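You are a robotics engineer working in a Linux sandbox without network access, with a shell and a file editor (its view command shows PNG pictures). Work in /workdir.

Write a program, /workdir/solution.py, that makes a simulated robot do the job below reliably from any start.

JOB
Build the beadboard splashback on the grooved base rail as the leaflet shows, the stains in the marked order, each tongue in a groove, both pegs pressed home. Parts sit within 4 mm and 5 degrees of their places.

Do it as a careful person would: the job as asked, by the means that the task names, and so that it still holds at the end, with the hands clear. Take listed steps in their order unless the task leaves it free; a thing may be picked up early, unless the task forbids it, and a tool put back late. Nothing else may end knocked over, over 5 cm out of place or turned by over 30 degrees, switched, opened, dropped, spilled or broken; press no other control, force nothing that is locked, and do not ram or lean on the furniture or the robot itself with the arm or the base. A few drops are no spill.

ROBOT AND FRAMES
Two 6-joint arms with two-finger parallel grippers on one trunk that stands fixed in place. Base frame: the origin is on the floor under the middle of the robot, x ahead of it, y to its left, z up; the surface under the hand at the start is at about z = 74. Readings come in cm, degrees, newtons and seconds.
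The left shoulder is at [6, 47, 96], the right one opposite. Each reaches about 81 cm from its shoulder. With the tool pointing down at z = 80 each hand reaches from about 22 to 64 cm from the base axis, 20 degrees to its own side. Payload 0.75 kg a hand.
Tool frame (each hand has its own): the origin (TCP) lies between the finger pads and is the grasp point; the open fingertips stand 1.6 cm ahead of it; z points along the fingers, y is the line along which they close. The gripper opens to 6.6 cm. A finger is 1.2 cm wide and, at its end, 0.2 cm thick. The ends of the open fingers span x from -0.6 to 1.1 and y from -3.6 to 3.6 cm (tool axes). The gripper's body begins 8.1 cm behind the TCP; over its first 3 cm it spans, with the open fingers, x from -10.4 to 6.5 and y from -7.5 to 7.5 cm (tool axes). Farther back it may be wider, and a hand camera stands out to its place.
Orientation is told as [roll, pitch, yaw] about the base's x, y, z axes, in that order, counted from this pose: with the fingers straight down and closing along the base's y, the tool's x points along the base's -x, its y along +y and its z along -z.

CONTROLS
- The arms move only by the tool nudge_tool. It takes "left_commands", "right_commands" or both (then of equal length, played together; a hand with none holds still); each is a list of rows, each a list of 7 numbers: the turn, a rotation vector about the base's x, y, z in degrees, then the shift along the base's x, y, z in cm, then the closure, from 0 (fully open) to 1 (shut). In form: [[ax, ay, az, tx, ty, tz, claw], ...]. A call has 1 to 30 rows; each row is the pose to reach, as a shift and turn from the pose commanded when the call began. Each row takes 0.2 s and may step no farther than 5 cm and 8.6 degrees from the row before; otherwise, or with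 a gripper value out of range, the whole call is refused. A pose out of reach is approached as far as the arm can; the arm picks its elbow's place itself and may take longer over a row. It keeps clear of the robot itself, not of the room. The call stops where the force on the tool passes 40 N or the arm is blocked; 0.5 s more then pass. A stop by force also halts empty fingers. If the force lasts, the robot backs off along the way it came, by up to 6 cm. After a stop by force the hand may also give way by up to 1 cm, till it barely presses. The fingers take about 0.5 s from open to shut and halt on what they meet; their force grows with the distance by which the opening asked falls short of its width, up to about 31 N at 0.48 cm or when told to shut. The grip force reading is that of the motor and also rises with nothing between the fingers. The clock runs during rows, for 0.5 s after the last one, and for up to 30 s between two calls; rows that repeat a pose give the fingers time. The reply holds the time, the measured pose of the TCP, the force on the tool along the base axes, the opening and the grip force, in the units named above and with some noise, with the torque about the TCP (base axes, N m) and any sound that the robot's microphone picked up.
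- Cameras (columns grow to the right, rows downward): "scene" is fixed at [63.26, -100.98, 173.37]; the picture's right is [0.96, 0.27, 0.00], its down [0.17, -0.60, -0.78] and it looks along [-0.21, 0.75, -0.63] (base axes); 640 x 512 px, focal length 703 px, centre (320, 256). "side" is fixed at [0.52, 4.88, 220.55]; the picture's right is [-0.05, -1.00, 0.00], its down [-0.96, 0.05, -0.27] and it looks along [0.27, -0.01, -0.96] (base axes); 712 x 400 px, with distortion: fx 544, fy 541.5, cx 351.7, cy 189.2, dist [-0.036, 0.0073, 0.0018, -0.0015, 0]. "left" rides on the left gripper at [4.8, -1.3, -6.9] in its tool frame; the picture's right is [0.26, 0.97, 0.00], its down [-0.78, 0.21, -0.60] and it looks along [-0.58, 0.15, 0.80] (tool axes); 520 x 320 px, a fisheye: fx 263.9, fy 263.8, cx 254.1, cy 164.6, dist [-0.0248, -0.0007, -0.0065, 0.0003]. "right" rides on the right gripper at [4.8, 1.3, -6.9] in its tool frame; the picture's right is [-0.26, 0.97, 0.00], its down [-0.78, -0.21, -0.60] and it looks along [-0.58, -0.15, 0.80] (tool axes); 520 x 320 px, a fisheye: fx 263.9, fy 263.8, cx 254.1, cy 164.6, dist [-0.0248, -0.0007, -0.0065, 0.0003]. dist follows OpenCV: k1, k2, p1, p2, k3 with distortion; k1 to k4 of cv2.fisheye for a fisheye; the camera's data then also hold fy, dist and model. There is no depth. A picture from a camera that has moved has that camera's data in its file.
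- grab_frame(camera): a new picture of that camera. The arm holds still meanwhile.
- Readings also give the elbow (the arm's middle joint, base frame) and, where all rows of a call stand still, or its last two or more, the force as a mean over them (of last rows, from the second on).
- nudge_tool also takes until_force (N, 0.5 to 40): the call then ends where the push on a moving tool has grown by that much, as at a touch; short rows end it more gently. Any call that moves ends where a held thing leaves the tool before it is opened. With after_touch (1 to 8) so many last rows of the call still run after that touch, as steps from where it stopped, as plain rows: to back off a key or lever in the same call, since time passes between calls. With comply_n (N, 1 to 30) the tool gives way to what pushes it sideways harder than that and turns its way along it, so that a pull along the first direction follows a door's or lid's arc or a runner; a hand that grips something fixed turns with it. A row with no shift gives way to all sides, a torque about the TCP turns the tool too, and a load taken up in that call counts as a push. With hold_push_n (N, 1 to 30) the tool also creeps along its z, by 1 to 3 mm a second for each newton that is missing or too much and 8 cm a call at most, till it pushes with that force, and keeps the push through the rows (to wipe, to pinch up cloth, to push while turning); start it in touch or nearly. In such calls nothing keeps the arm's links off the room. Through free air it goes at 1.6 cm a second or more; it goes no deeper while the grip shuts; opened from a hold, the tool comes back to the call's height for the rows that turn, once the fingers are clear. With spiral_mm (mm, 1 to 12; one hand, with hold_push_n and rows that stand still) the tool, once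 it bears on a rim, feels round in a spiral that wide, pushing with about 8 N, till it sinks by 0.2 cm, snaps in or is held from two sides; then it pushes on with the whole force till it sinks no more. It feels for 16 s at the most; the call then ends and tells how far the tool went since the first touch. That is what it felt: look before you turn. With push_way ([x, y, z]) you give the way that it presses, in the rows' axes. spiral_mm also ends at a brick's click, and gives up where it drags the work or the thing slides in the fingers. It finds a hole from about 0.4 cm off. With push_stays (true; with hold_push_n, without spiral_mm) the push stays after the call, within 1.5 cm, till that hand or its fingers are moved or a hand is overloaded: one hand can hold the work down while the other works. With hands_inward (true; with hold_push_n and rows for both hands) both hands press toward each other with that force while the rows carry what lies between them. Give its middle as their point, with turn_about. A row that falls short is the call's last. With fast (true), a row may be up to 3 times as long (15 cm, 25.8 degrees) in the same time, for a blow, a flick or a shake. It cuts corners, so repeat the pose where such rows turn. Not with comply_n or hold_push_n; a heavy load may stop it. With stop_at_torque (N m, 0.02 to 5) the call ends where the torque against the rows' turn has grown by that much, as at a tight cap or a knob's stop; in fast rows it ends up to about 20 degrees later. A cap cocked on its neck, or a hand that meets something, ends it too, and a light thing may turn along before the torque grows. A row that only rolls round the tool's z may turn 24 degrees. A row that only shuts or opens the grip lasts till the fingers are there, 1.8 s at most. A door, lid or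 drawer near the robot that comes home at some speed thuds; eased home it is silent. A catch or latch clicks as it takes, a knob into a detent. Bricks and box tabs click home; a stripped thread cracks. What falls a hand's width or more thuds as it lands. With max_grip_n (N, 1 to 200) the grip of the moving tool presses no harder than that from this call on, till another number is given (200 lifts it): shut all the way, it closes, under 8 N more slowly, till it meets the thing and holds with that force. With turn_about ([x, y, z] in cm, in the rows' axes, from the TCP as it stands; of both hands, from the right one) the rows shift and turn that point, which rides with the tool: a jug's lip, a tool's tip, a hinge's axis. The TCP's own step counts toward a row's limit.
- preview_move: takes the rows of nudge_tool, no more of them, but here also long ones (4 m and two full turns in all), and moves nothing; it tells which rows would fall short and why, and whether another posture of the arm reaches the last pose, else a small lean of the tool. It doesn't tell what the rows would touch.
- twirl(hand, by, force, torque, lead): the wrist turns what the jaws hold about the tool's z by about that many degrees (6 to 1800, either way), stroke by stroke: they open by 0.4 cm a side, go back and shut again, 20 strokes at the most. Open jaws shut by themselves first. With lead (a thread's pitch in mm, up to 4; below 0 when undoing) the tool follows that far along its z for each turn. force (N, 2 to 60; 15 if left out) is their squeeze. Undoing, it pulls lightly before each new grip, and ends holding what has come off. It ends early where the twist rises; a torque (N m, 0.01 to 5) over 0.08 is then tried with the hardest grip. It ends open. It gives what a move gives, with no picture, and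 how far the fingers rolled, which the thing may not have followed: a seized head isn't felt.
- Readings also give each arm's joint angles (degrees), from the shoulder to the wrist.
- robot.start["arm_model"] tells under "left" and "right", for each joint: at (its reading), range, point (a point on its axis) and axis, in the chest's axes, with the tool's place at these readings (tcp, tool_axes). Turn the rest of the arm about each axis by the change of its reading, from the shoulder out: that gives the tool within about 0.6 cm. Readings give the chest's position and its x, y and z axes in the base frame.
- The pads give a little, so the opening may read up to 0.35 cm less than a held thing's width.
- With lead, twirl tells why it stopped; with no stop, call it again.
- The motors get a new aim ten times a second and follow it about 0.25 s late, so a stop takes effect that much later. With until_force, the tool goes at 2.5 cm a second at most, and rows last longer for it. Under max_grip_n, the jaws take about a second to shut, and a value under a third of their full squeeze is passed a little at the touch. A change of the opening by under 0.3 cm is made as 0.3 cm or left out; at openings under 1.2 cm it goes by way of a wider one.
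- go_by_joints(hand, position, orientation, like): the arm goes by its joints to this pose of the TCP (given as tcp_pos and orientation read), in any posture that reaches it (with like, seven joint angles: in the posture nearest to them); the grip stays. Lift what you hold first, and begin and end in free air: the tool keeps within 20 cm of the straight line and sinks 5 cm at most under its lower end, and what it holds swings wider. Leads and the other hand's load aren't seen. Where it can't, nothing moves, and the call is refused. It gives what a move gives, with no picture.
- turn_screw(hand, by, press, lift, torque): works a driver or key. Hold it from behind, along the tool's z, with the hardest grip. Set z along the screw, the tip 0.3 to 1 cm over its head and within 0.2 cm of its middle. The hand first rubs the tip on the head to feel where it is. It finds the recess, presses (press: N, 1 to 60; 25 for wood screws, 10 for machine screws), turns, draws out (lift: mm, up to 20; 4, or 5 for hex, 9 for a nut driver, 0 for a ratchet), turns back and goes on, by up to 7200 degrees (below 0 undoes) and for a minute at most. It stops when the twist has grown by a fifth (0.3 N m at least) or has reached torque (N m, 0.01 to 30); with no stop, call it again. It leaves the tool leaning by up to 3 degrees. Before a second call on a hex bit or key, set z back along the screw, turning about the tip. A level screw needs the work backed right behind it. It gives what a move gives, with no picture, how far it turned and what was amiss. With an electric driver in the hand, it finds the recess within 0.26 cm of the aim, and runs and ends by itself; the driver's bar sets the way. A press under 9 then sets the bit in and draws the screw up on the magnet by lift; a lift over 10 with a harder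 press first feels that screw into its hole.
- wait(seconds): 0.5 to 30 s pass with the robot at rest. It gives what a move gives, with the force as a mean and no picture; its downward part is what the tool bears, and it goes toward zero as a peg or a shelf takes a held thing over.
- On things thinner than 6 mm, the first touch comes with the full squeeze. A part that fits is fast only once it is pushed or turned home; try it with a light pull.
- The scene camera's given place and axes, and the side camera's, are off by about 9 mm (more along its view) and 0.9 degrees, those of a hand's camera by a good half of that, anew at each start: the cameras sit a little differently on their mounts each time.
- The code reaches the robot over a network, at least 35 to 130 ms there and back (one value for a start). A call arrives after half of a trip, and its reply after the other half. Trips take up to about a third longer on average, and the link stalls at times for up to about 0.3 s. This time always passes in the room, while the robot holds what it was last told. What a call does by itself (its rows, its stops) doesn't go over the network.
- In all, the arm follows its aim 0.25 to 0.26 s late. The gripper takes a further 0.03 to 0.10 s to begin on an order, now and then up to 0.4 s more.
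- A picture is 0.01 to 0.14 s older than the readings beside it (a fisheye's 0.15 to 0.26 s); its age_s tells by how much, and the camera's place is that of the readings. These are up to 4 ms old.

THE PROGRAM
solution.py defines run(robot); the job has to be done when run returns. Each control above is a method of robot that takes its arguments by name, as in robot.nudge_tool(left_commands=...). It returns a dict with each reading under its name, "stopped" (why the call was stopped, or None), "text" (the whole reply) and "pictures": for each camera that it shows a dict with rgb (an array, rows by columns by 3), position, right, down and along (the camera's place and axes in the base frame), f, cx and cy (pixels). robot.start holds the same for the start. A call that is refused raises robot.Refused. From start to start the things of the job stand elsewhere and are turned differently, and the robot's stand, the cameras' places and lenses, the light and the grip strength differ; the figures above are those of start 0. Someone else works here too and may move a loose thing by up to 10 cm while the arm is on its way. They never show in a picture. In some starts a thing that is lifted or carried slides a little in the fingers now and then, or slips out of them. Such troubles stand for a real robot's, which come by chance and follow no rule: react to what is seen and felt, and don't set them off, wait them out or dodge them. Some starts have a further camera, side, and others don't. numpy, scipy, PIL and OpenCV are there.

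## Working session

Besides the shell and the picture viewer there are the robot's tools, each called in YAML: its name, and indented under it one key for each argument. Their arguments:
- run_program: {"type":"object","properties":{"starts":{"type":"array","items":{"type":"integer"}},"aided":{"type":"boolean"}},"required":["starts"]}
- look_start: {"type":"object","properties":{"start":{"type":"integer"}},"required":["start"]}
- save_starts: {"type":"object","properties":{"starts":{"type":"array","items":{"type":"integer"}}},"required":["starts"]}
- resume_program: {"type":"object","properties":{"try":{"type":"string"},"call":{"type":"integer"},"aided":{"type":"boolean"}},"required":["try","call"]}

Start 0 reads:
t: 0.0
left_tcp_pos: [37.88, 17.54, 99.16]
left_orientation: [0.8, 0.8, -0.2]
left_contact_force: [-0.3, 0.0, -0.4]
left_moment: [0.0, 0.01, -0.01]
left_width: 6.6
left_grip_force: 0.1
left_joint angles: [42.7, 16.2, 0.0, 81.5, 0.0, 83.5, 42.5]
left_elbow: [16.29, 37.41, 123.2]
right_tcp_pos: [33.27, -11.75, 98.48]
right_orientation: [-1.0, 0.8, 0.2]
right_contact_force: [0.0, 0.3, -0.5]
right_moment: [0.01, 0.02, -0.01]
right_width: 6.6
right_grip_force: 0.0
right_joint angles: [52.3, 18.7, 0.0, 79.0, 0.0, 83.5, 52.0]
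right_elbow: [15.29, -34.88, 122.51]
chest position: [-0.0, -0.01, 96.0]
chest axes: [[1.0, 0.0, 0.0], [0.0, 1.0, 0.0], [0.0, 0.0, 1.0]]
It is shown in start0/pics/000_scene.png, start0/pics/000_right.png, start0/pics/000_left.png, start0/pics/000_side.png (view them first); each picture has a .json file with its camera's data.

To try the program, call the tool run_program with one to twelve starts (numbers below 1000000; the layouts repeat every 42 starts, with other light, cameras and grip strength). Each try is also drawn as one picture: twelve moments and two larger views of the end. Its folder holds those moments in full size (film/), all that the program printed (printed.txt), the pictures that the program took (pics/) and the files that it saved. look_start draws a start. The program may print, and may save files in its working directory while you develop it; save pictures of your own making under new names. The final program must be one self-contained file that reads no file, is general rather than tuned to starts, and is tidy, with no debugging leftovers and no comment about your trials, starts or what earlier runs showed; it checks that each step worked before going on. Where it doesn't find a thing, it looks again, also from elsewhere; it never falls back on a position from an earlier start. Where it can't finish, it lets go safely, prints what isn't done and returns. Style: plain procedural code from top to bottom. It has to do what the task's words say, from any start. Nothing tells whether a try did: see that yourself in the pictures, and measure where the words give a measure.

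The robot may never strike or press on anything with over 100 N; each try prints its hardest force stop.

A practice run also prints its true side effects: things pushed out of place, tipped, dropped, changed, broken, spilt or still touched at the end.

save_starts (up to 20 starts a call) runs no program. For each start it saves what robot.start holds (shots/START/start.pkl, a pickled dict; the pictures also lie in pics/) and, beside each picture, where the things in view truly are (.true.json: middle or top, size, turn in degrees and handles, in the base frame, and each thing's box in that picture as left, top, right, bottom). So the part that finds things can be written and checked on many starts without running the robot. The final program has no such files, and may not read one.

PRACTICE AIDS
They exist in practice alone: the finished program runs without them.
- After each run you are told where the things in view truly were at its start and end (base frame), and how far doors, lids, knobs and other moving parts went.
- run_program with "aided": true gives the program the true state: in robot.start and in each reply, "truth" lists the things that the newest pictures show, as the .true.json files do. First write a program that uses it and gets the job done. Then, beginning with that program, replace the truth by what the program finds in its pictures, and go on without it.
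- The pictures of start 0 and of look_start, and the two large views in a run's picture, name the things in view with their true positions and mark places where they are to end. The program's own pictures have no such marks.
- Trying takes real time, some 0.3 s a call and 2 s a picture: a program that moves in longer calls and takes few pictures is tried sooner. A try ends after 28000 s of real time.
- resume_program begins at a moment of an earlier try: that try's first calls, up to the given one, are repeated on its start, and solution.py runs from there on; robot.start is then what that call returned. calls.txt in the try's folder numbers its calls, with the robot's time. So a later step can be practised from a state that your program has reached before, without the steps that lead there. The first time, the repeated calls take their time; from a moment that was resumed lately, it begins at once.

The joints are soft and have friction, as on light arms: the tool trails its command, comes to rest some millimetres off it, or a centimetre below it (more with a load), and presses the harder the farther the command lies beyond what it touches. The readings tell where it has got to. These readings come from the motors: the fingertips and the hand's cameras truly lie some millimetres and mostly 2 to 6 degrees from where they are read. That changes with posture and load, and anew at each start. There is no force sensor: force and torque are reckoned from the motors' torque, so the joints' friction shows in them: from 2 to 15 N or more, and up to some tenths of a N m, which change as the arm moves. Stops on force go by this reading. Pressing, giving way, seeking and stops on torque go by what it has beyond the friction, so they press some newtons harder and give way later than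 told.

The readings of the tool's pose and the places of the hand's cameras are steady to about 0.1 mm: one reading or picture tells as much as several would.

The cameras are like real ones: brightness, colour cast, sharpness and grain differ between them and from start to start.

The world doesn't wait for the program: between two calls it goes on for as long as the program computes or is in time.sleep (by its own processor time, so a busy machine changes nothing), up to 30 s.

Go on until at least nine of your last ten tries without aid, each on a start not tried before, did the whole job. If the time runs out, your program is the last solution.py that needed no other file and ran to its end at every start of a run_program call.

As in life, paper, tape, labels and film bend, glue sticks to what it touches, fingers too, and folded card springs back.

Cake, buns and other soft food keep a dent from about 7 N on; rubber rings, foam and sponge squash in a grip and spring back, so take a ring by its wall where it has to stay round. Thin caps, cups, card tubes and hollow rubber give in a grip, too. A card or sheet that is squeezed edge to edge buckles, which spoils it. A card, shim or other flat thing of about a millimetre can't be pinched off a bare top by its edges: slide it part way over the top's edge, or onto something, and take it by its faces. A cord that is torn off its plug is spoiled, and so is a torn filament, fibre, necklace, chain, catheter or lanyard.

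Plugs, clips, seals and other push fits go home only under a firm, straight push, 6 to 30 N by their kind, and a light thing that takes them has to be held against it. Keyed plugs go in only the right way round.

```bash
cd /workdir; ls -laR . | head -50; cat start0/pics/*.json; nproc; free -g; python3 -c "import cv2, scipy, numpy; print(cv2.__version__, scipy.__version__, numpy.__version__)"
```

```text
.:
total 16
drwxr-xr-x  4 agent agent 4096 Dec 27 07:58 .
drwxr-xr-x 22 root  root  4096 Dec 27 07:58 ..
drwxr-xr-x  2 agent agent 4096 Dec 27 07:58 pics
drwxr-xr-x  3 agent agent 4096 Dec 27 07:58 start0

./pics:
total 8
drwxr-xr-x 2 agent agent 4096 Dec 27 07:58 .
drwxr-xr-x 4 agent agent 4096 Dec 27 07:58 ..

./start0:
total 12
drwxr-xr-x 3 agent agent 4096 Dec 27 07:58 .
drwxr-xr-x 4 agent agent 4096 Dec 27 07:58 ..
drwxr-xr-x 2 agent agent 4096 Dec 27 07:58 pics

./start0/pics:
total 1380
drwxr-xr-x 2 agent agent   4096 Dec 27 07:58 .
drwxr-xr-x 3 agent agent   4096 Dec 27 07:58 ..
-rw-r--r-- 1 agent agent    274 Jan  1  1970 000_left.json
-rw-r--r-- 1 agent agent 262311 Jan  1  1970 000_left.png
-rw-r--r-- 1 agent agent    275 Jan  1  1970 000_right.json
-rw-r--r-- 1 agent agent 247436 Jan  1  1970 000_right.png
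-rw-r--r-- 1 agent agent    196 Jan  1  1970 000_scene.json
-rw-r--r-- 1 agent agent 497514 Jan  1  1970 000_scene.png
-rw-r--r-- 1 agent agent    272 Jan  1  1970 000_side.json
-rw-r--r-- 1 agent agent 371569 Jan  1  1970 000_side.png
{"position": [33.18, 16.27, 106.13], "right": [-0.2519, 0.9676, 0.0167], "down": [0.7851, 0.1942, 0.5882], "along": [0.5659, 0.1613, -0.8085], "f": 263.9, "cx": 254.1, "cy": 164.6, "fy": 263.8, "dist": [-0.0248, -0.0007, -0.0065, 0.0003], "model": "fisheye", "age_s": 0.244}{"position": [28.44, -10.43, 105.44], "right": [0.253, 0.9672, -0.0203], "down": [0.7844, -0.1929, 0.5894], "along": [0.5662, -0.165, -0.8076], "f": 263.9, "cx": 254.1, "cy": 164.6, "fy": 263.8, "dist": [-0.0248, -0.0007, -0.0065, 0.0003], "model": "fisheye", "age_s": 0.187}{"position": [63.26, -100.98, 173.37], "right": [0.9628, 0.2704, 0.0], "down": [0.1691, -0.6023, -0.7801], "along": [-0.2109, 0.7511, -0.6256], "f": 703.4, "cx": 320.0, "cy": 256.0, "age_s": 0.04}{"position": [0.52, 4.88, 220.55], "right": [-0.0521, -0.9986, 0.0], "down": [-0.9628, 0.0502, -0.2655], "along": [0.2652, -0.0138, -0.9641], "f": 544.0, "cx": 351.7, "cy": 189.2, "fy": 541.5, "dist": [-0.036, 0.0073, 0.0018, -0.0015, 0], "model": "radial", "age_s": 0.03}2
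               total        used        free      shared  buff/cache   available
Mem:               3           0           3           0           0           3
Swap:              0           0           0
4.12.0 1.16.1 2.3.5
```

View /workdir/start0/pics/000_scene.png

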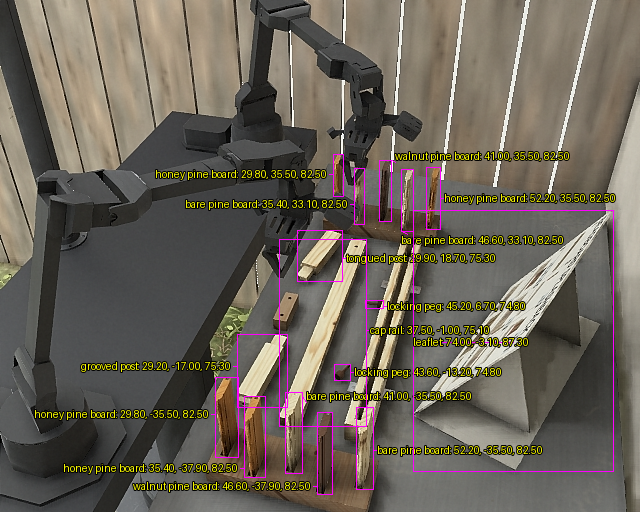

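View /workdir/start0/pics/000_side.png

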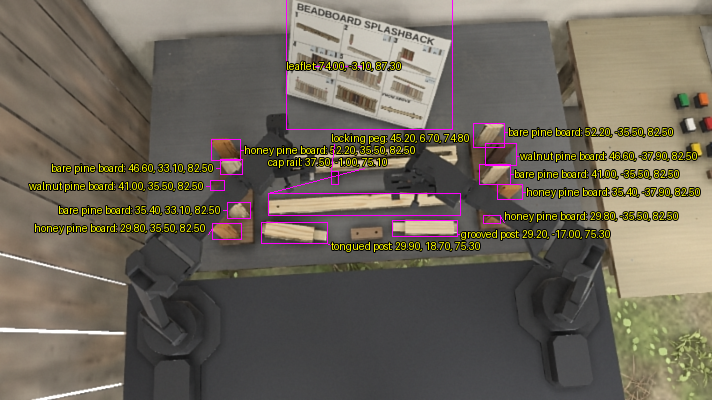

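View /workdir/start0/pics/000_left.png

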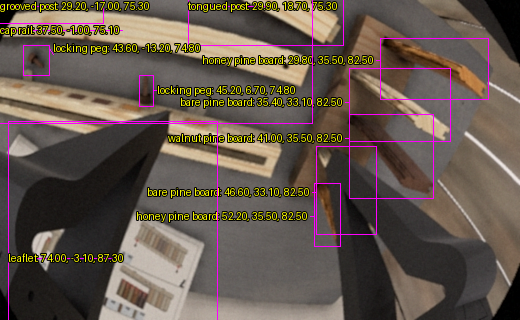

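View /workdir/start0/pics/000_right.png

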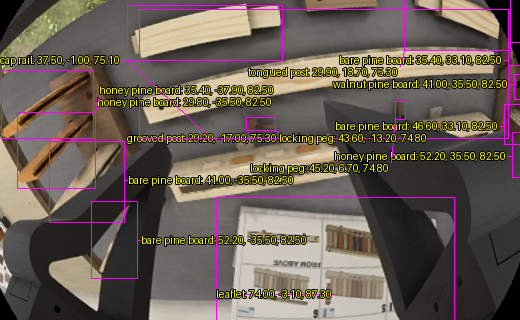

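save_starts:
  starts: [0,1,2,3,4,5,6,7,8,9,10,11,12,13,14,15,16,17,18,19]

```text
shots/0: start.pkl, pics/000_scene.true.json, pics/000_right.true.json, pics/000_left.true.json, pics/000_side.true.json
shots/1: start.pkl, pics/000_scene.true.json, pics/000_right.true.json, pics/000_left.true.json, pics/000_side.true.json
shots/2: start.pkl, pics/000_scene.true.json, pics/000_right.true.json, pics/000_left.true.json, pics/000_side.true.json
shots/3: start.pkl, pics/000_scene.true.json, pics/000_right.true.json, pics/000_left.true.json, pics/000_side.true.json
shots/4: start.pkl, pics/000_scene.true.json, pics/000_right.true.json, pics/000_left.true.json, pics/000_side.true.json
shots/5: start.pkl, pics/000_scene.true.json, pics/000_right.true.json, pics/000_left.true.json, pics/000_side.true.json
shots/6: start.pkl, pics/000_scene.true.json, pics/000_right.true.json, pics/000_left.true.json, pics/000_side.true.json
shots/7: start.pkl, pics/000_scene.true.json, pics/000_right.true.json, pics/000_left.true.json, pics/000_side.true.json
shots/8: start.pkl, pics/000_scene.true.json, pics/000_right.true.json, pics/000_left.true.json, pics/000_side.true.json
shots/9: start.pkl, pics/000_scene.true.json, pics/000_right.true.json, pics/000_left.true.json, pics/000_side.true.json
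shots/10: start.pkl, pics/000_scene.true.json, pics/000_right.true.json, pics/000_left.true.json, pics/000_side.true.json
shots/11: start.pkl, pics/000_scene.true.json, pics/000_right.true.json, pics/000_left.true.json, pics/000_side.true.json
shots/12: start.pkl, pics/000_scene.true.json, pics/000_right.true.json, pics/000_left.true.json, pics/000_side.true.json
shots/13: start.pkl, pics/000_scene.true.json, pics/000_right.true.json, pics/000_left.true.json, pics/000_side.true.json
shots/14: start.pkl, pics/000_scene.true.json, pics/000_right.true.json, pics/000_left.true.json, pics/000_side.true.json
shots/15: start.pkl, pics/000_scene.true.json, pics/000_right.true.json, pics/000_left.true.json, pics/000_side.true.json
shots/16: start.pkl, pics/000_scene.true.json, pics/000_right.true.json, pics/000_left.true.json, pics/000_side.true.json
shots/17: start.pkl, pics/000_scene.true.json, pics/000_right.true.json, pics/000_left.true.json, pics/000_side.true.json
shots/18: start.pkl, pics/000_scene.true.json, pics/000_right.true.json, pics/000_left.true.json, pics/000_side.true.json
shots/19: start.pkl, pics/000_scene.true.json, pics/000_right.true.json, pics/000_left.true.json, pics/000_side.true.json
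```

```bash
cd /workdir; ls; ls shots/0 shots/0/pics; cat shots/0/pics/*scene.true.json
```

```text
pics
shots
start0
shots/0:
pics
start.pkl

shots/0/pics:
000_left.json
000_left.png
000_left.true.json
000_right.json
000_right.png
000_right.true.json
000_scene.json
000_scene.png
000_scene.true.json
000_side.json
000_side.png
000_side.true.json
{"time_s": 0.0, "things": [{"name": "bare pine board", "centre": [46.6, 33.1, 82.5], "size": [4.8, 1.2, 16.0], "yaw": -90.0, "tilt": 0, "foot_top_z": [74.5, 90.5], "box": [401, 169, 413, 231]}, {"name": "honey pine board", "centre": [29.8, -35.5, 82.5], "size": [4.8, 1.2, 16.0], "yaw": -90.0, "tilt": 0, "foot_top_z": [74.5, 90.5], "box": [215, 377, 238, 457]}, {"name": "bare pine board", "centre": [52.2, -35.5, 82.5], "size": [4.8, 1.2, 16.0], "yaw": -90.0, "tilt": 0, "foot_top_z": [74.5, 90.5], "box": [356, 407, 373, 489]}, {"name": "honey pine board", "centre": [29.8, 35.5, 82.5], "size": [4.8, 1.2, 16.0], "yaw": -90.0, "tilt": 0, "foot_top_z": [74.5, 90.5], "box": [333, 154, 343, 196]}, {"name": "walnut pine board", "centre": [41.0, 35.5, 82.5], "size": [4.8, 1.2, 16.0], "yaw": -90.0, "tilt": 0, "foot_top_z": [74.5, 90.5], "box": [379, 160, 391, 221]}, {"name": "walnut pine board", "centre": [46.6, -37.9, 82.5], "size": [4.8, 1.2, 16.0], "yaw": -90.0, "tilt": 0, "foot_top_z": [74.5, 90.5], "box": [317, 412, 332, 494]}, {"name": "honey pine board", "centre": [35.4, -37.9, 82.5], "size": [4.8, 1.2, 16.0], "yaw": -90.0, "tilt": 0, "foot_top_z": [74.5, 90.5], "box": [244, 396, 265, 477]}, {"name": "bare pine board", "centre": [35.4, 33.1, 82.5], "size": [4.8, 1.2, 16.0], "yaw": -90.0, "tilt": 0, "foot_top_z": [74.5, 90.5], "box": [354, 168, 364, 224]}, {"name": "honey pine board", "centre": [52.2, 35.5, 82.5], "size": [4.8, 1.2,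 16.0], "yaw": -90.0, "tilt": 0, "foot_top_z": [74.5, 90.5], "box": [426, 167, 440, 229]}, {"name": "bare pine board", "centre": [41.0, -35.5, 82.5], "size": [4.8, 1.2, 16.0], "yaw": -90.0, "tilt": 0, "foot_top_z": [74.5, 90.5], "box": [285, 392, 302, 473]}, {"name": "tongued post", "centre": [29.9, 18.7, 75.3], "size": [4.0, 2.6, 17.7], "yaw": 170.0, "tilt": 90, "foot_top_z": [74.0, 76.6], "box": [297, 230, 342, 281]}, {"name": "grooved post", "centre": [29.2, -17.0, 75.3], "size": [3.6, 2.6, 17.7], "yaw": -4.0, "tilt": 90, "foot_top_z": [74.0, 76.6], "box": [237, 334, 287, 407]}, {"name": "cap rail", "centre": [37.5, -1.0, 75.1], "size": [53.0, 3.6, 2.2], "yaw": -90.0, "tilt": 0, "foot_top_z": [74.0, 76.2], "box": [279, 239, 366, 426]}, {"name": "locking peg", "centre": [45.2, 6.7, 74.8], "size": [1.6, 1.6, 3.8], "yaw": -68.0, "tilt": 92, "foot_top_z": [73.8, 75.8], "box": [365, 300, 383, 308]}, {"name": "locking peg", "centre": [43.6, -13.2, 74.8], "size": [1.6, 1.6, 3.8], "yaw": 171.0, "tilt": 92, "foot_top_z": [73.8, 75.8], "box": [334, 364, 350, 380]}, {"name": "leaflet", "centre": [74.0, -3.1, 87.3], "size": [42.0, 19.3, 26.5], "yaw": -110.0, "tilt": 0, "foot_top_z": [74.0, 100.5], "box": [413, 210, 613, 471]}]}
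```

```bash
cd /workdir; mkdir -p v; python3 -c "
import pickle
d=pickle.load(open('shots/0/start.pkl','rb'))
for k,v in d.items():
    if k=='pictures':
        for c,p in v.items(): print(c,{a:(b if a!='rgb' else b.shape) for a,b in p.items()})
    else: print(k,':',v)
"
python3 -c "
import cv2
for c in ['scene','side','left','right']:
    im=cv2.imread(f'/workdir/shots/0/pics/000_{c}.png'); cv2.imwrite(f'/workdir/v/{c}.png',cv2.resize(im,None,fx=2.5,fy=2.5,interpolation=cv2.INTER_CUBIC))
"
```

```text
stopped : None
text : t: 0.0
left_tcp_pos: [37.88, 17.54, 99.16]
left_orientation: [0.8, 0.8, -0.2]
left_contact_force: [-0.3, 0.0, -0.4]
left_moment: [0.0, 0.01, -0.01]
left_width: 6.6
left_grip_force: 0.1
left_joint angles: [42.7, 16.2, 0.0, 81.5, 0.0, 83.5, 42.5]
left_elbow: [16.29, 37.41, 123.2]
right_tcp_pos: [33.27, -11.75, 98.48]
right_orientation: [-1.0, 0.8, 0.2]
right_contact_force: [0.0, 0.3, -0.5]
right_moment: [0.01, 0.02, -0.01]
right_width: 6.6
right_grip_force: 0.0
right_joint angles: [52.3, 18.7, 0.0, 79.0, 0.0, 83.5, 52.0]
right_elbow: [15.29, -34.88, 122.51]
chest position: [-0.0, -0.01, 96.0]
chest axes: [[1.0, 0.0, 0.0], [0.0, 1.0, 0.0], [0.0, 0.0, 1.0]]
t : 0.0
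left_tcp_pos : [37.88, 17.54, 99.16]
left_orientation : [0.8, 0.8, -0.2]
left_contact_force : [-0.3, 0.0, -0.4]
left_moment : [0.0, 0.01, -0.01]
left_width : 6.6
left_grip_force : 0.1
left_joint angles : [42.7, 16.2, 0.0, 81.5, 0.0, 83.5, 42.5]
left_elbow : [16.29, 37.41, 123.2]
right_tcp_pos : [33.27, -11.75, 98.48]
right_orientation : [-1.0, 0.8, 0.2]
right_contact_force : [0.0, 0.3, -0.5]
right_moment : [0.01, 0.02, -0.01]
right_width : 6.6
right_grip_force : 0.0
right_joint angles : [52.3, 18.7, 0.0, 79.0, 0.0, 83.5, 52.0]
right_elbow : [15.29, -34.88, 122.51]
chest position : [-0.0, -0.01, 96.0]
chest axes : [[1.0, 0.0, 0.0], [0.0, 1.0, 0.0], [0.0, 0.0, 1.0]]
scene {'position': array([  63.26, -100.98,  173.37]), 'right': array([0.9628, 0.2704, 0.    ]), 'down': array([ 0.1691, -0.6023, -0.7801]), 'along': array([-0.2109,  0.7511, -0.6256]), 'f': 703.4, 'cx': 320.0, 'cy': 256.0, 'age_s': 0.04, 'rgb': (512, 640, 3)}
right {'position': array([ 28.44, -10.43, 105.44]), 'right': array([ 0.253 ,  0.9672, -0.0203]), 'down': array([ 0.7844, -0.1929,  0.5894]), 'along': array([ 0.5662, -0.165 , -0.8076]), 'f': 263.9, 'cx': 254.1, 'cy': 164.6, 'fy': 263.8, 'dist': array([-0.0248, -0.0007, -0.0065,  0.0003]), 'model': 'fisheye', 'age_s': 0.187, 'rgb': (320, 520, 3)}
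left {'position': array([ 33.18,  16.27, 106.13]), 'right': array([-0.2519,  0.9676,  0.0167]), 'down': array([0.7851, 0.1942, 0.5882]), 'along': array([ 0.5659,  0.1613, -0.8085]), 'f': 263.9, 'cx': 254.1, 'cy': 164.6, 'fy': 263.8, 'dist': array([-0.0248, -0.0007, -0.0065,  0.0003]), 'model': 'fisheye', 'age_s': 0.244, 'rgb': (320, 520, 3)}
side {'position': array([  0.52,   4.88, 220.55]), 'right': array([-0.0521, -0.9986,  0.    ]), 'down': array([-0.9628,  0.0502, -0.2655]), 'along': array([ 0.2652, -0.0138, -0.9641]), 'f': 544.0, 'cx': 351.7, 'cy': 189.2, 'fy': 541.5, 'dist': array([-0.036 ,  0.0073,  0.0018, -0.0015,  0.    ]), 'model': 'radial', 'age_s': 0.03, 'rgb': (400, 712, 3)}
arm_model : {'left': {'at': [42.75, 16.19, 0.0, 81.52, -0.01, 83.45, 42.52], 'range': [[-175.0, 175.0], [-104.0, 70.0], [0.0, 0.0], [2.0, 178.0], [-175.0, 175.0], [-105.0, 126.0], [-175.0, 175.0]], 'point': [[6.0, 47.0, -4.8], [6.0, 47.0, 0.0], [6.0, 47.0, 0.0], [16.34, 37.44, 27.15], [30.9, 23.99, 24.47], [38.17, 17.26, 23.13], [38.02, 17.41, 12.65]], 'axis': [[0.0, 0.0, -1.0], [0.6788, 0.7343, 0.0], [0.0, 0.0, 0.0], [0.6788, 0.7343, 0.0], [-0.7277, 0.6726, 0.1342], [0.6788, 0.7343, 0.0001], [0.0148, -0.0139, 0.9998]], 'slides': [False, False, False, False, False, False, False], 'tcp': [37.88, 17.54, 3.16], 'tool_axes': [[-0.9999, 0.0031, 0.0141], [0.0033, 0.9999, 0.0138], [-0.014, 0.0139, -0.9998]]}, 'right': {'at': [52.27, 18.71, 0.0, 79.04, 0.04, 83.52, 51.99], 'range': [[-175.0, 175.0], [-104.0, 70.0], [0.0, 0.0], [2.0, 178.0], [-175.0, 175.0], [-105.0, 126.0], [-175.0, 175.0]], 'point': [[6.0, -47.0, -4.81], [6.0, -47.0, 0.0], [6.0, -47.0, 0.0], [15.34, -34.93, 26.5], [27.47, -19.26, 23.81], [33.53, -11.42, 22.46], [33.38, -11.6, 11.99]], 'axis': [[0.0, 0.0, 1.0], [-0.7909, 0.612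, 0.0], [0.0, 0.0, 0.0], [-0.7909, 0.612, 0.0], [0.6064, 0.7837, -0.1349], [-0.7908, 0.612, 0.0007], [-0.0141, -0.0171, -0.9998]], 'slides': [False, False, False, False, False, False, False], 'tcp': [33.26, -11.76, 2.49], 'tool_axes': [[-0.9999, -0.0039, 0.0134], [-0.0041, 0.9998, -0.017], [-0.0133, -0.0171, -0.9998]]}}
```

View /workdir/v/scene.png

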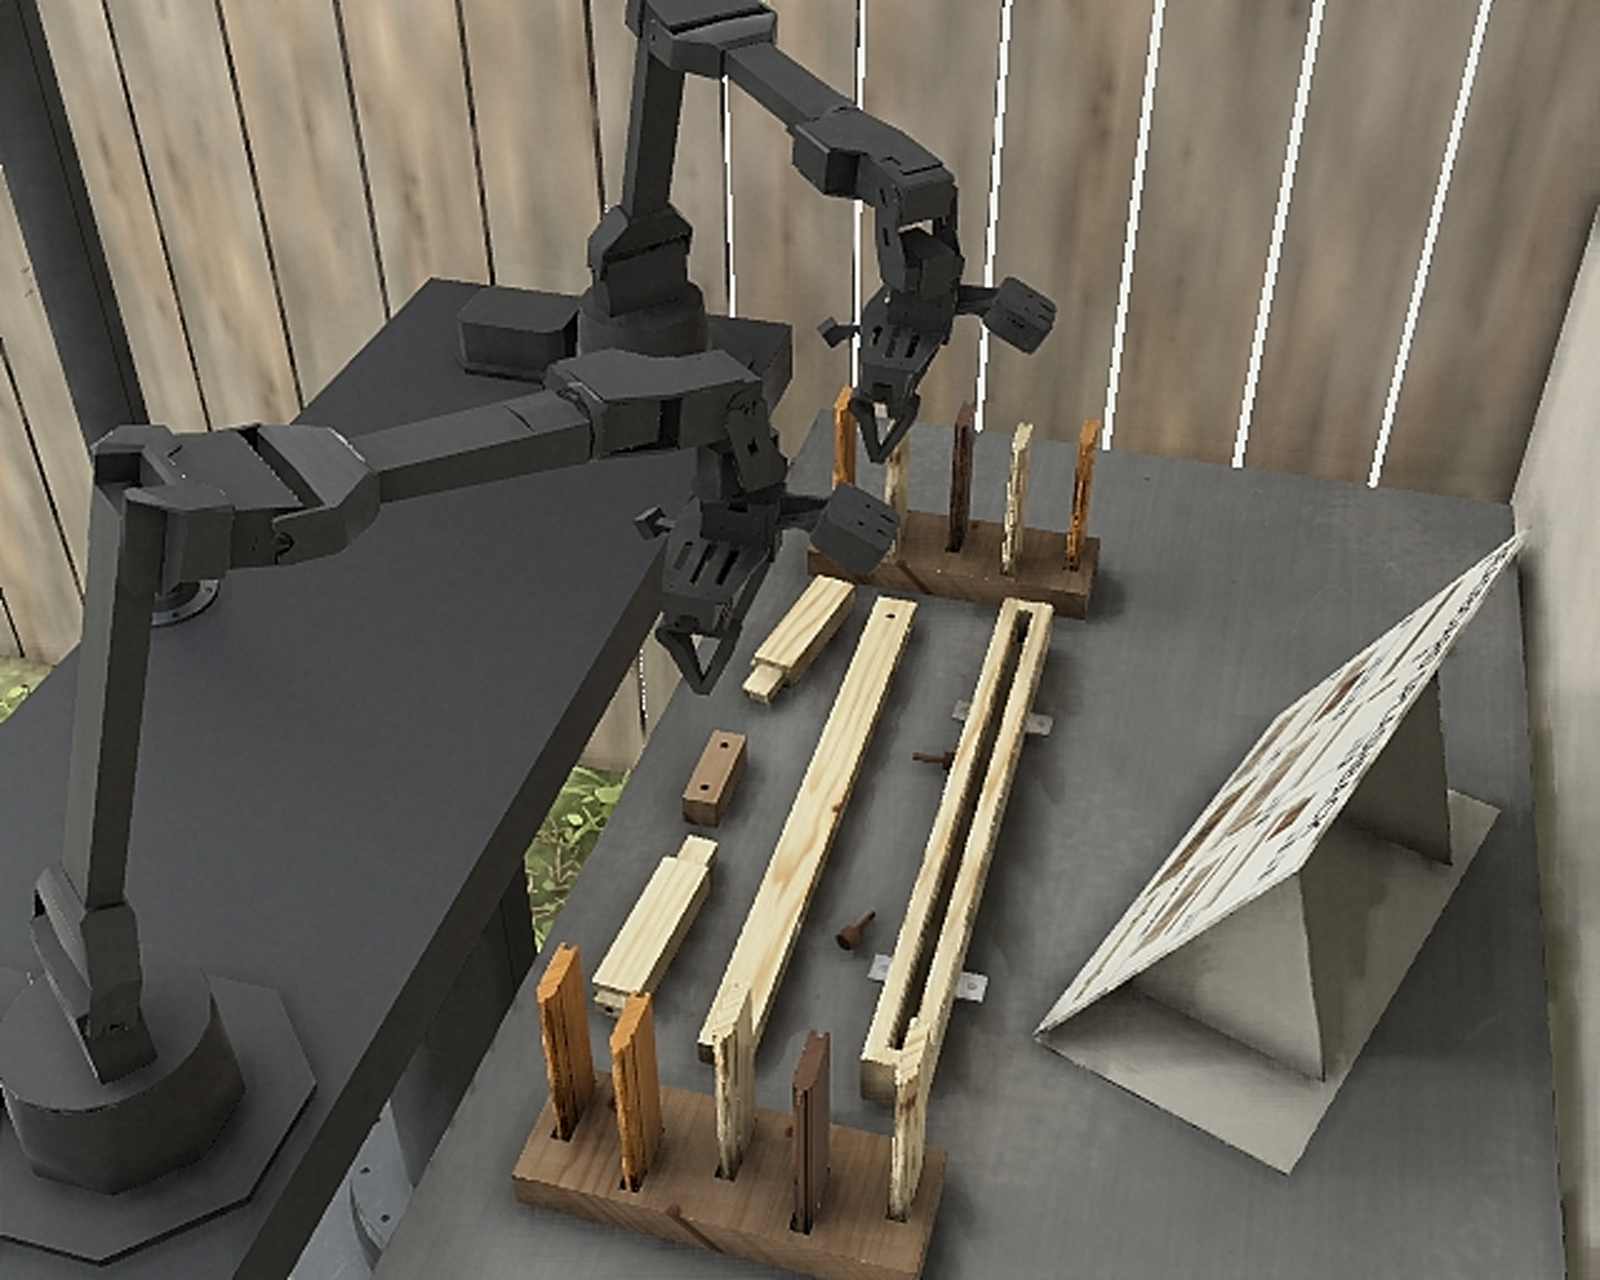

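View /workdir/v/side.png

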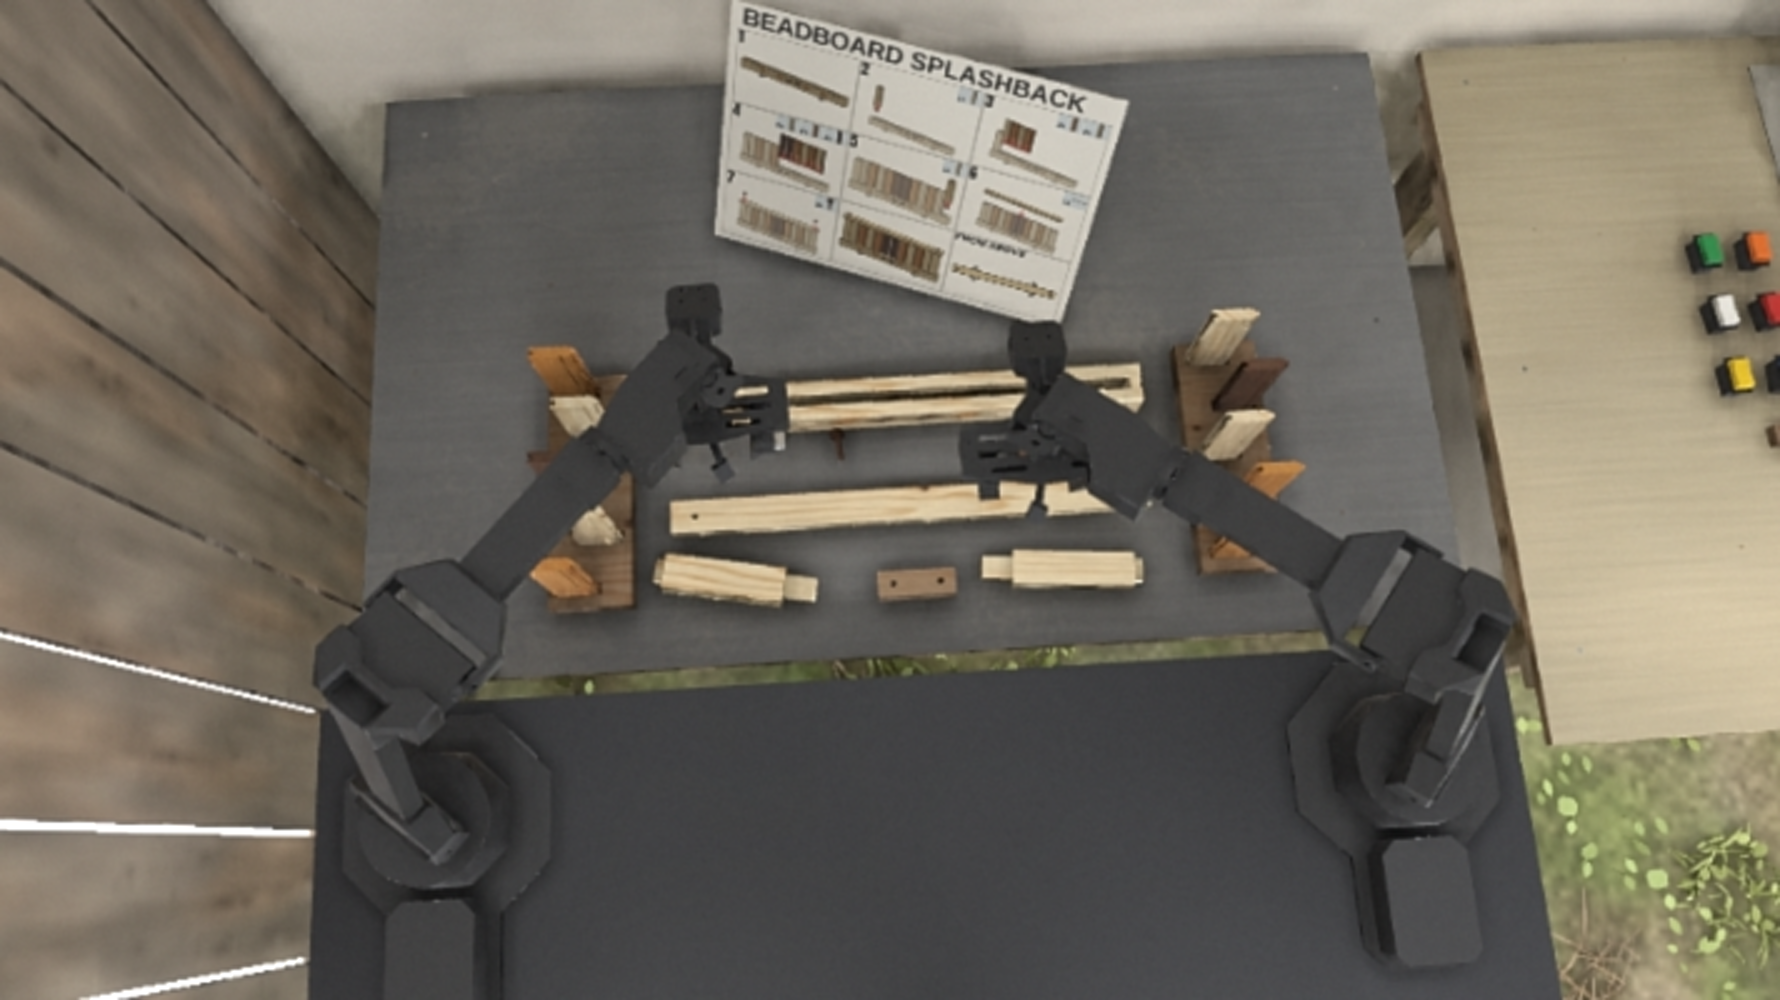

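```bash
cd /workdir; python3 -c "
import json,glob,pickle
for s in range(20):
    th={}
    for f in glob.glob(f'shots/{s}/pics/*.true.json'):
        for t in json.load(open(f))['things']:
            th[(t['name'],tuple(t['centre']))]=t
    d=pickle.load(open(f'shots/{s}/start.pkl','rb'))
    print('---',s,list(d['pictures']),d['left_tcp_pos'],d['right_tcp_pos'],d['chest position'],d['pictures']['scene']['position'])
    b=sorted([t for t in th.values() if 'board' in t['name']],key=lambda t:(t['centre'][1]>0,t['centre'][0]))
    print('  ',' '.join(f\"{t['name'][0]}({t['centre'][0]},{t['centre'][1]},{t['yaw']:.0f})\" for t in b), set(tuple(t['size']) for t in b))
    print('  ',' '.join(f\"{t['name']}{t['centre']},{t['yaw']:.0f},{t['tilt']}\" for t in sorted(th.values(),key=lambda t:t['name']) if 'board' not in t['name']))
"
python3 -c "
import cv2,numpy as np
ims=[cv2.imread(f'/workdir/shots/{s}/pics/000_scene.png') for s in range(1,13)]
print([i.shape for i in ims])
cv2.imwrite('/workdir/v/m.png',np.vstack([np.hstack(ims[i*4:i*4+4]) for i in range(3)]))
"
```

```text
--- 0 ['scene', 'right', 'left', 'side'] [37.88, 17.54, 99.16] [33.27, -11.75, 98.48] [-0.0, -0.01, 96.0] [  63.26 -100.98  173.37]
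   h(29.8,-35.5,-90) h(35.4,-37.9,-90) b(41.0,-35.5,-90) w(46.6,-37.9,-90) b(52.2,-35.5,-90) h(29.8,35.5,-90) b(35.4,33.1,-90) w(41.0,35.5,-90) b(46.6,33.1,-90) h(52.2,35.5,-90) {(4.8, 1.2, 16.0)}
   cap rail[37.5, -1.0, 75.1],-90,0 grooved post[29.2, -17.0, 75.3],-4,90 leaflet[74.0, -3.1, 87.3],-110,0 locking peg[45.2, 6.7, 74.8],-68,92 locking peg[43.6, -13.2, 74.8],171,92 tongued post[29.9, 18.7, 75.3],170,90
--- 1 ['scene', 'right', 'left', 'side'] [32.03, 15.1, 100.66] [32.27, -14.37, 99.2] [0.01, 0.01, 96.0] [ 81.49 -80.66 184.35]
   h(34.8,-30.5,-90) h(40.4,-32.9,-90) b(46.0,-30.5,-90) w(51.6,-32.9,-90) b(57.2,-30.5,-90) h(34.8,40.5,-90) b(40.4,38.1,-90) w(46.0,40.5,-90) b(51.6,38.1,-90) h(57.2,40.5,-90) {(4.8, 1.2, 16.0)}
   cap rail[47.5, 1.6, 75.1],-87,0 grooved post[33.7, -13.1, 75.3],-14,90 locking peg[59.0, 0.4, 74.8],84,92 locking peg[36.3, 25.4, 74.8],-135,92 tongued post[39.2, 7.1, 75.3],-177,90
--- 2 ['scene', 'right', 'left', 'side'] [34.97, 4.59, 100.72] [41.58, -28.82, 102.59] [0.01, 0.0, 96.0] [ 11.04 -80.74 142.19]
   h(39.8,-45.5,-90) h(45.4,-47.9,-90) b(51.0,-45.5,-90) w(56.6,-47.9,-90) b(62.2,-45.5,-90) h(39.8,25.5,-90) b(45.4,23.1,-90) w(51.0,25.5,-90) b(56.6,23.1,-90) h(62.2,25.5,-90) {(4.8, 1.2, 16.0)}
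   cap rail[49.5, -8.5, 75.1],-92,0 grooved post[42.8, -29.7, 75.3],-1,90 locking peg[64.2, -15.7, 74.8],-143,92 locking peg[55.6, -16.2, 74.8],-18,92 tongued post[37.7, 8.5, 75.3],167,90
--- 3 ['scene', 'right', 'left', 'side'] [26.47, 11.84, 106.45] [33.33, -11.55, 98.62] [0.01, 0.01, 96.0] [   4.61 -108.59  218.24]
   h(29.8,-35.5,-90) h(35.4,-37.9,-90) b(41.0,-35.5,-90) w(46.6,-37.9,-90) b(52.2,-35.5,-90) h(29.8,35.5,-90) b(35.4,33.1,-90) w(41.0,35.5,-90) b(46.6,33.1,-90) h(52.2,35.5,-90) {(4.8, 1.2, 16.0)}
   cap rail[36.9, 0.2, 75.1],-88,0 grooved post[28.5, -18.0, 75.3],6,90 locking peg[43.7, -3.7, 74.8],0,92 locking peg[56.9, 4.5, 74.8],-141,92 tongued post[28.9, 17.2, 75.3],169,90
--- 4 ['scene', 'right', 'left', 'side'] [34.88, 5.5, 101.97] [36.05, -26.5, 103.24] [-0.01, 0.01, 96.01] [ 59.64 -73.11 155.89]
   h(29.8,-40.5,-90) h(35.4,-42.9,-90) b(41.0,-40.5,-90) w(46.6,-42.9,-90) b(52.2,-40.5,-90) h(29.8,30.5,-90) b(35.4,28.1,-90) w(41.0,30.5,-90) b(46.6,28.1,-90) h(52.2,30.5,-90) {(4.8, 1.2, 16.0)}
   cap rail[37.5, -6.0, 75.1],-90,0 grooved post[27.2, -24.3, 75.3],3,90 leaflet[72.2, 6.1, 87.3],-104,0 locking peg[43.6, 1.1, 74.8],-54,92 locking peg[32.3, -3.0, 74.8],46,92 tongued post[30.3, 13.6, 75.3],-176,90
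--- 5 ['scene', 'right', 'left', 'side'] [36.09, 21.1, 102.09] [34.32, -7.88, 99.62] [0.0, 0.01, 96.01] [ 81.54 -87.45 172.02]
   h(34.8,-30.5,-90) h(40.4,-32.9,-90) b(46.0,-30.5,-90) w(51.6,-32.9,-90) b(57.2,-30.5,-90) h(34.8,40.5,-90) b(40.4,38.1,-90) w(46.0,40.5,-90) b(51.6,38.1,-90) h(57.2,40.5,-90) {(4.8, 1.2, 16.0)}
   cap rail[41.4, 5.9, 75.1],-94,0 grooved post[32.8, -10.2, 75.3],-3,90 locking peg[62.3, 13.6, 74.8],-26,92 locking peg[60.0, -22.1, 74.8],-1,92 tongued post[31.7, 22.6, 75.3],-171,90
--- 6 ['scene', 'right', 'left', 'side'] [37.29, 18.76, 98.78] [32.04, -14.94, 103.65] [0.02, 0.0, 96.01] [  7.34 -72.77 195.24]
   h(29.8,-35.5,-90) h(35.4,-37.9,-90) b(41.0,-35.5,-90) w(46.6,-37.9,-90) b(52.2,-35.5,-90) h(29.8,35.5,-90) b(35.4,33.1,-90) w(41.0,35.5,-90) b(46.6,33.1,-90) h(52.2,35.5,-90) {(4.8, 1.2, 16.0)}
   cap rail[60.6, 12.7, 75.1],81,0 grooved post[31.9, -20.9, 75.3],15,90 locking peg[40.5, 24.9, 74.8],-129,92 locking peg[61.8, -20.4, 74.8],-160,92 tongued post[32.9, 12.3, 75.3],-153,90
--- 7 ['scene', 'right', 'left', 'side'] [34.96, 22.85, 100.9] [28.0, -7.11, 108.67] [0.01, -0.01, 95.98] [ 71.7  -71.52 138.07]
   h(34.8,-30.5,-90) h(40.4,-32.9,-90) b(46.0,-30.5,-90) w(51.6,-32.9,-90) b(57.2,-30.5,-90) h(34.8,40.5,-90) b(40.4,38.1,-90) w(46.0,40.5,-90) b(51.6,38.1,-90) h(57.2,40.5,-90) {(4.8, 1.2, 16.0)}
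   cap rail[43.6, 6.1, 75.1],-88,0 grooved post[31.0, -14.1, 75.3],-7,90 locking peg[63.6, 17.4, 74.8],144,92 locking peg[36.5, -16.7, 74.8],159,92 tongued post[31.8, 23.0, 75.3],177,90
--- 8 ['scene', 'right', 'left', 'side'] [30.95, 17.24, 105.24] [40.1, -10.97, 96.31] [-0.0, -0.0, 96.0] [  -4.61 -118.57  200.61]
   h(34.8,-30.5,-90) h(40.4,-32.9,-90) b(46.0,-30.5,-90) w(51.6,-32.9,-90) b(57.2,-30.5,-90) h(34.8,40.5,-90) b(40.4,38.1,-90) w(46.0,40.5,-90) b(51.6,38.1,-90) h(57.2,40.5,-90) {(4.8, 1.2, 16.0)}
   cap rail[43.1, 2.7, 75.1],-86,0 grooved post[34.2, -11.2, 75.3],9,90 locking peg[67.5, 8.7, 74.8],178,92 locking peg[58.2, 0.9, 74.8],124,92 tongued post[31.2, 20.1, 75.3],-173,90
--- 9 ['scene', 'right', 'left', 'side'] [30.8, 17.55, 106.51] [33.66, -10.33, 102.13] [0.0, 0.0, 95.99] [  -0.89 -102.81  216.87]
   h(34.8,-30.5,-90) h(40.4,-32.9,-90) b(46.0,-30.5,-90) w(51.6,-32.9,-90) b(57.2,-30.5,-90) h(34.8,40.5,-90) b(40.4,38.1,-90) w(46.0,40.5,-90) b(51.6,38.1,-90) h(57.2,40.5,-90) {(4.8, 1.2, 16.0)}
   cap rail[40.2, -0.3, 75.1],-93,0 grooved post[33.1, -11.7, 75.3],0,90 locking peg[28.5, -11.6, 74.8],-171,92 locking peg[48.1, 3.7, 74.8],73,92 tongued post[30.2, 22.2, 75.3],179,90
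--- 10 ['scene', 'right', 'left', 'side'] [34.36, 8.15, 101.72] [41.92, -33.19, 106.74] [-0.01, -0.0, 95.97] [ 18.14 -68.7  163.41]
   h(34.8,-45.5,-90) h(40.4,-47.9,-90) b(46.0,-45.5,-90) w(51.6,-47.9,-90) b(57.2,-45.5,-90) h(34.8,25.5,-90) b(40.4,23.1,-90) w(46.0,25.5,-90) b(51.6,23.1,-90) h(57.2,25.5,-90) {(4.8, 1.2, 16.0)}
   cap rail[44.0, -12.9, 75.1],-86,0 grooved post[35.0, -25.6, 75.3],5,90 locking peg[63.4, -5.3, 74.8],-38,92 locking peg[35.8, -40.2, 74.8],-171,87 tongued post[32.1, 5.0, 75.3],176,90
--- 11 ['scene', 'right', 'left', 'side'] [32.2, 14.69, 103.37] [32.72, -13.21, 98.66] [-0.0, -0.02, 96.0] [ -45.24 -117.07  172.07]
   h(34.8,-30.5,-90) h(40.4,-32.9,-90) b(46.0,-30.5,-90) w(51.6,-32.9,-90) b(57.2,-30.5,-90) h(34.8,40.5,-90) b(40.4,38.1,-90) w(46.0,40.5,-90) b(51.6,38.1,-90) h(57.2,40.5,-90) {(4.8, 1.2, 16.0)}
   cap rail[46.1, 6.0, 75.1],-85,0 grooved post[33.4, -14.5, 75.3],17,90 locking peg[63.5, 28.7, 74.8],58,92 locking peg[63.1, 13.3, 74.8],-164,92 tongued post[37.3, 19.9, 75.3],179,90
--- 12 ['scene', 'right', 'left', 'side'] [37.92, 30.01, 101.0] [34.76, -5.55, 102.49] [0.01, -0.0, 95.99] [ -19.08 -106.26  200.58]
   h(34.8,-25.5,-90) h(40.4,-27.9,-90) b(46.0,-25.5,-90) w(51.6,-27.9,-90) b(57.2,-25.5,-90) h(34.8,45.5,-90) b(40.4,43.1,-90) w(46.0,45.5,-90) b(51.6,43.1,-90) h(57.2,45.5,-90) {(4.8, 1.2, 16.0)}
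   cap rail[41.0, 7.9, 75.1],-87,0 grooved post[33.5, -7.1, 75.3],0,90 locking peg[48.3, 11.5, 74.8],137,92 locking peg[28.9, -5.3, 74.8],158,92 tongued post[31.1, 28.8, 75.3],175,90
--- 13 ['scene', 'right', 'left', 'side'] [32.55, 13.94, 105.93] [27.59, -8.57, 106.17] [0.02, 0.0, 96.02] [  -0.58 -106.42  213.54]
   h(34.8,-30.5,-90) h(40.4,-32.9,-90) b(46.0,-30.5,-90) w(51.6,-32.9,-90) b(57.2,-30.5,-90) h(34.8,40.5,-90) b(40.4,38.1,-90) w(46.0,40.5,-90) b(51.6,38.1,-90) h(57.2,40.5,-90) {(4.8, 1.2, 16.0)}
   cap rail[43.3, 2.8, 75.1],-98,0 grooved post[32.4, -14.2, 75.3],-2,90 locking peg[51.2, -5.1, 74.8],89,92 locking peg[31.1, -26.7, 74.8],23,92 tongued post[31.0, 19.3, 75.3],179,90
--- 14 ['scene', 'right', 'left', 'side'] [38.02, 17.18, 98.7] [32.72, -13.17, 100.63] [0.01, -0.02, 96.01] [ 73.8  -53.47 159.25]
   h(34.8,-30.5,-90) h(40.4,-32.9,-90) b(46.0,-30.5,-90) w(51.6,-32.9,-90) b(57.2,-30.5,-90) h(34.8,40.5,-90) b(40.4,38.1,-90) w(46.0,40.5,-90) b(51.6,38.1,-90) h(57.2,40.5,-90) {(4.8, 1.2, 16.0)}
   cap rail[45.8, 7.9, 75.1],-92,0 grooved post[37.7, -13.2, 75.3],12,90 locking peg[30.5, 6.1, 74.8],-169,92 locking peg[66.4, 10.3, 74.8],-155,92 tongued post[32.4, 22.8, 75.3],173,90
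--- 15 ['scene', 'right', 'left', 'side'] [35.21, 2.13, 100.35] [40.22, -30.84, 99.51] [-0.01, 0.0, 96.0] [ 12.36 -80.44 156.34]
   h(29.8,-45.5,-90) h(35.4,-47.9,-90) b(41.0,-45.5,-90) w(46.6,-47.9,-90) b(52.2,-45.5,-90) h(29.8,25.5,-90) b(35.4,23.1,-90) w(41.0,25.5,-90) b(46.6,23.1,-90) h(52.2,25.5,-90) {(4.8, 1.2, 16.0)}
   cap rail[63.6, -25.0, 75.1],-85,0 grooved post[30.2, -26.3, 75.3],8,90 leaflet[79.1, -15.4, 87.3],-90,0 locking peg[37.7, -32.7, 74.8],104,92 locking peg[39.2, -16.1, 74.8],-82,92 tongued post[38.6, -0.4, 75.3],172,90
--- 16 ['scene', 'right', 'left', 'side'] [26.18, 12.52, 108.1] [32.24, -14.56, 104.22] [0.02, -0.01, 95.98] [ 73.95 -43.14 168.42]
   h(34.8,-30.5,-90) h(40.4,-32.9,-90) b(46.0,-30.5,-90) w(51.6,-32.9,-90) b(57.2,-30.5,-90) h(34.8,40.5,-90) b(40.4,38.1,-90) w(46.0,40.5,-90) b(51.6,38.1,-90) h(57.2,40.5,-90) {(4.8, 1.2, 16.0)}
   cap rail[43.6, 1.2, 75.1],-89,0 grooved post[30.4, -13.2, 75.3],6,90 locking peg[49.0, 18.9, 74.8],-173,92 locking peg[36.4, -6.1, 74.8],132,92 tongued post[33.3, 22.8, 75.3],169,90
--- 17 ['scene', 'right', 'left', 'side'] [42.05, 28.64, 104.22] [33.34, -11.49, 99.86] [-0.0, -0.0, 96.0] [ 28.58 -51.11 167.16]
   h(34.8,-30.5,-90) h(40.4,-32.9,-90) b(46.0,-30.5,-90) w(51.6,-32.9,-90) b(57.2,-30.5,-90) h(34.8,40.5,-90) b(40.4,38.1,-90) w(46.0,40.5,-90) b(51.6,38.1,-90) h(57.2,40.5,-90) {(4.8, 1.2, 16.0)}
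   cap rail[40.3, 6.0, 75.1],-88,0 grooved post[33.6, -11.5, 75.3],4,90 leaflet[75.7, 12.9, 87.3],-78,0 locking peg[57.8, 13.1, 74.8],22,92 locking peg[29.3, 34.4, 74.8],165,92 tongued post[31.5, 19.6, 75.3],177,90
--- 18 ['scene', 'right', 'left', 'side'] [31.02, 17.18, 109.14] [34.26, -7.93, 96.29] [-0.01, 0.01, 96.0] [ 20.06 -87.7  178.39]
   h(34.8,-30.5,-90) h(40.4,-32.9,-90) b(46.0,-30.5,-90) w(51.6,-32.9,-90) b(57.2,-30.5,-90) h(34.8,40.5,-90) b(40.4,38.1,-90) w(46.0,40.5,-90) b(51.6,38.1,-90) h(57.2,40.5,-90) {(4.8, 1.2, 16.0)}
   cap rail[42.9, 5.2, 75.1],-86,0 grooved post[34.3, -13.1, 75.3],0,90 leaflet[73.7, -8.9, 87.3],-82,0 locking peg[50.3, -6.3, 74.8],-152,92 locking peg[28.0, -7.5, 74.8],111,92 tongued post[33.0, 25.7, 75.3],-168,90
--- 19 ['scene', 'right', 'left', 'side'] [31.8, 15.52, 104.17] [33.67, -10.32, 102.92] [0.0, -0.0, 96.0] [ 78.52  44.04 170.77]
   h(34.8,-30.5,-90) h(40.4,-32.9,-90) b(46.0,-30.5,-90) w(51.6,-32.9,-90) b(57.2,-30.5,-90) h(34.8,40.5,-90) b(40.4,38.1,-90) w(46.0,40.5,-90) b(51.6,38.1,-90) h(57.2,40.5,-90) {(4.8, 1.2, 16.0)}
   cap rail[41.5, 2.5, 75.1],-86,0 grooved post[32.6, -13.2, 75.3],0,90 locking peg[59.1, 3.8, 74.8],-17,92 locking peg[49.0, 31.0, 74.8],-166,92 tongued post[30.1, 19.7, 75.3],177,90
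[(512, 640, 3), (512, 640, 3), (512, 640, 3), (512, 640, 3), (512, 640, 3), (512, 640, 3), (512, 640, 3), (512, 640, 3), (512, 640, 3), (512, 640, 3), (512, 640, 3), (512, 640, 3)]
```

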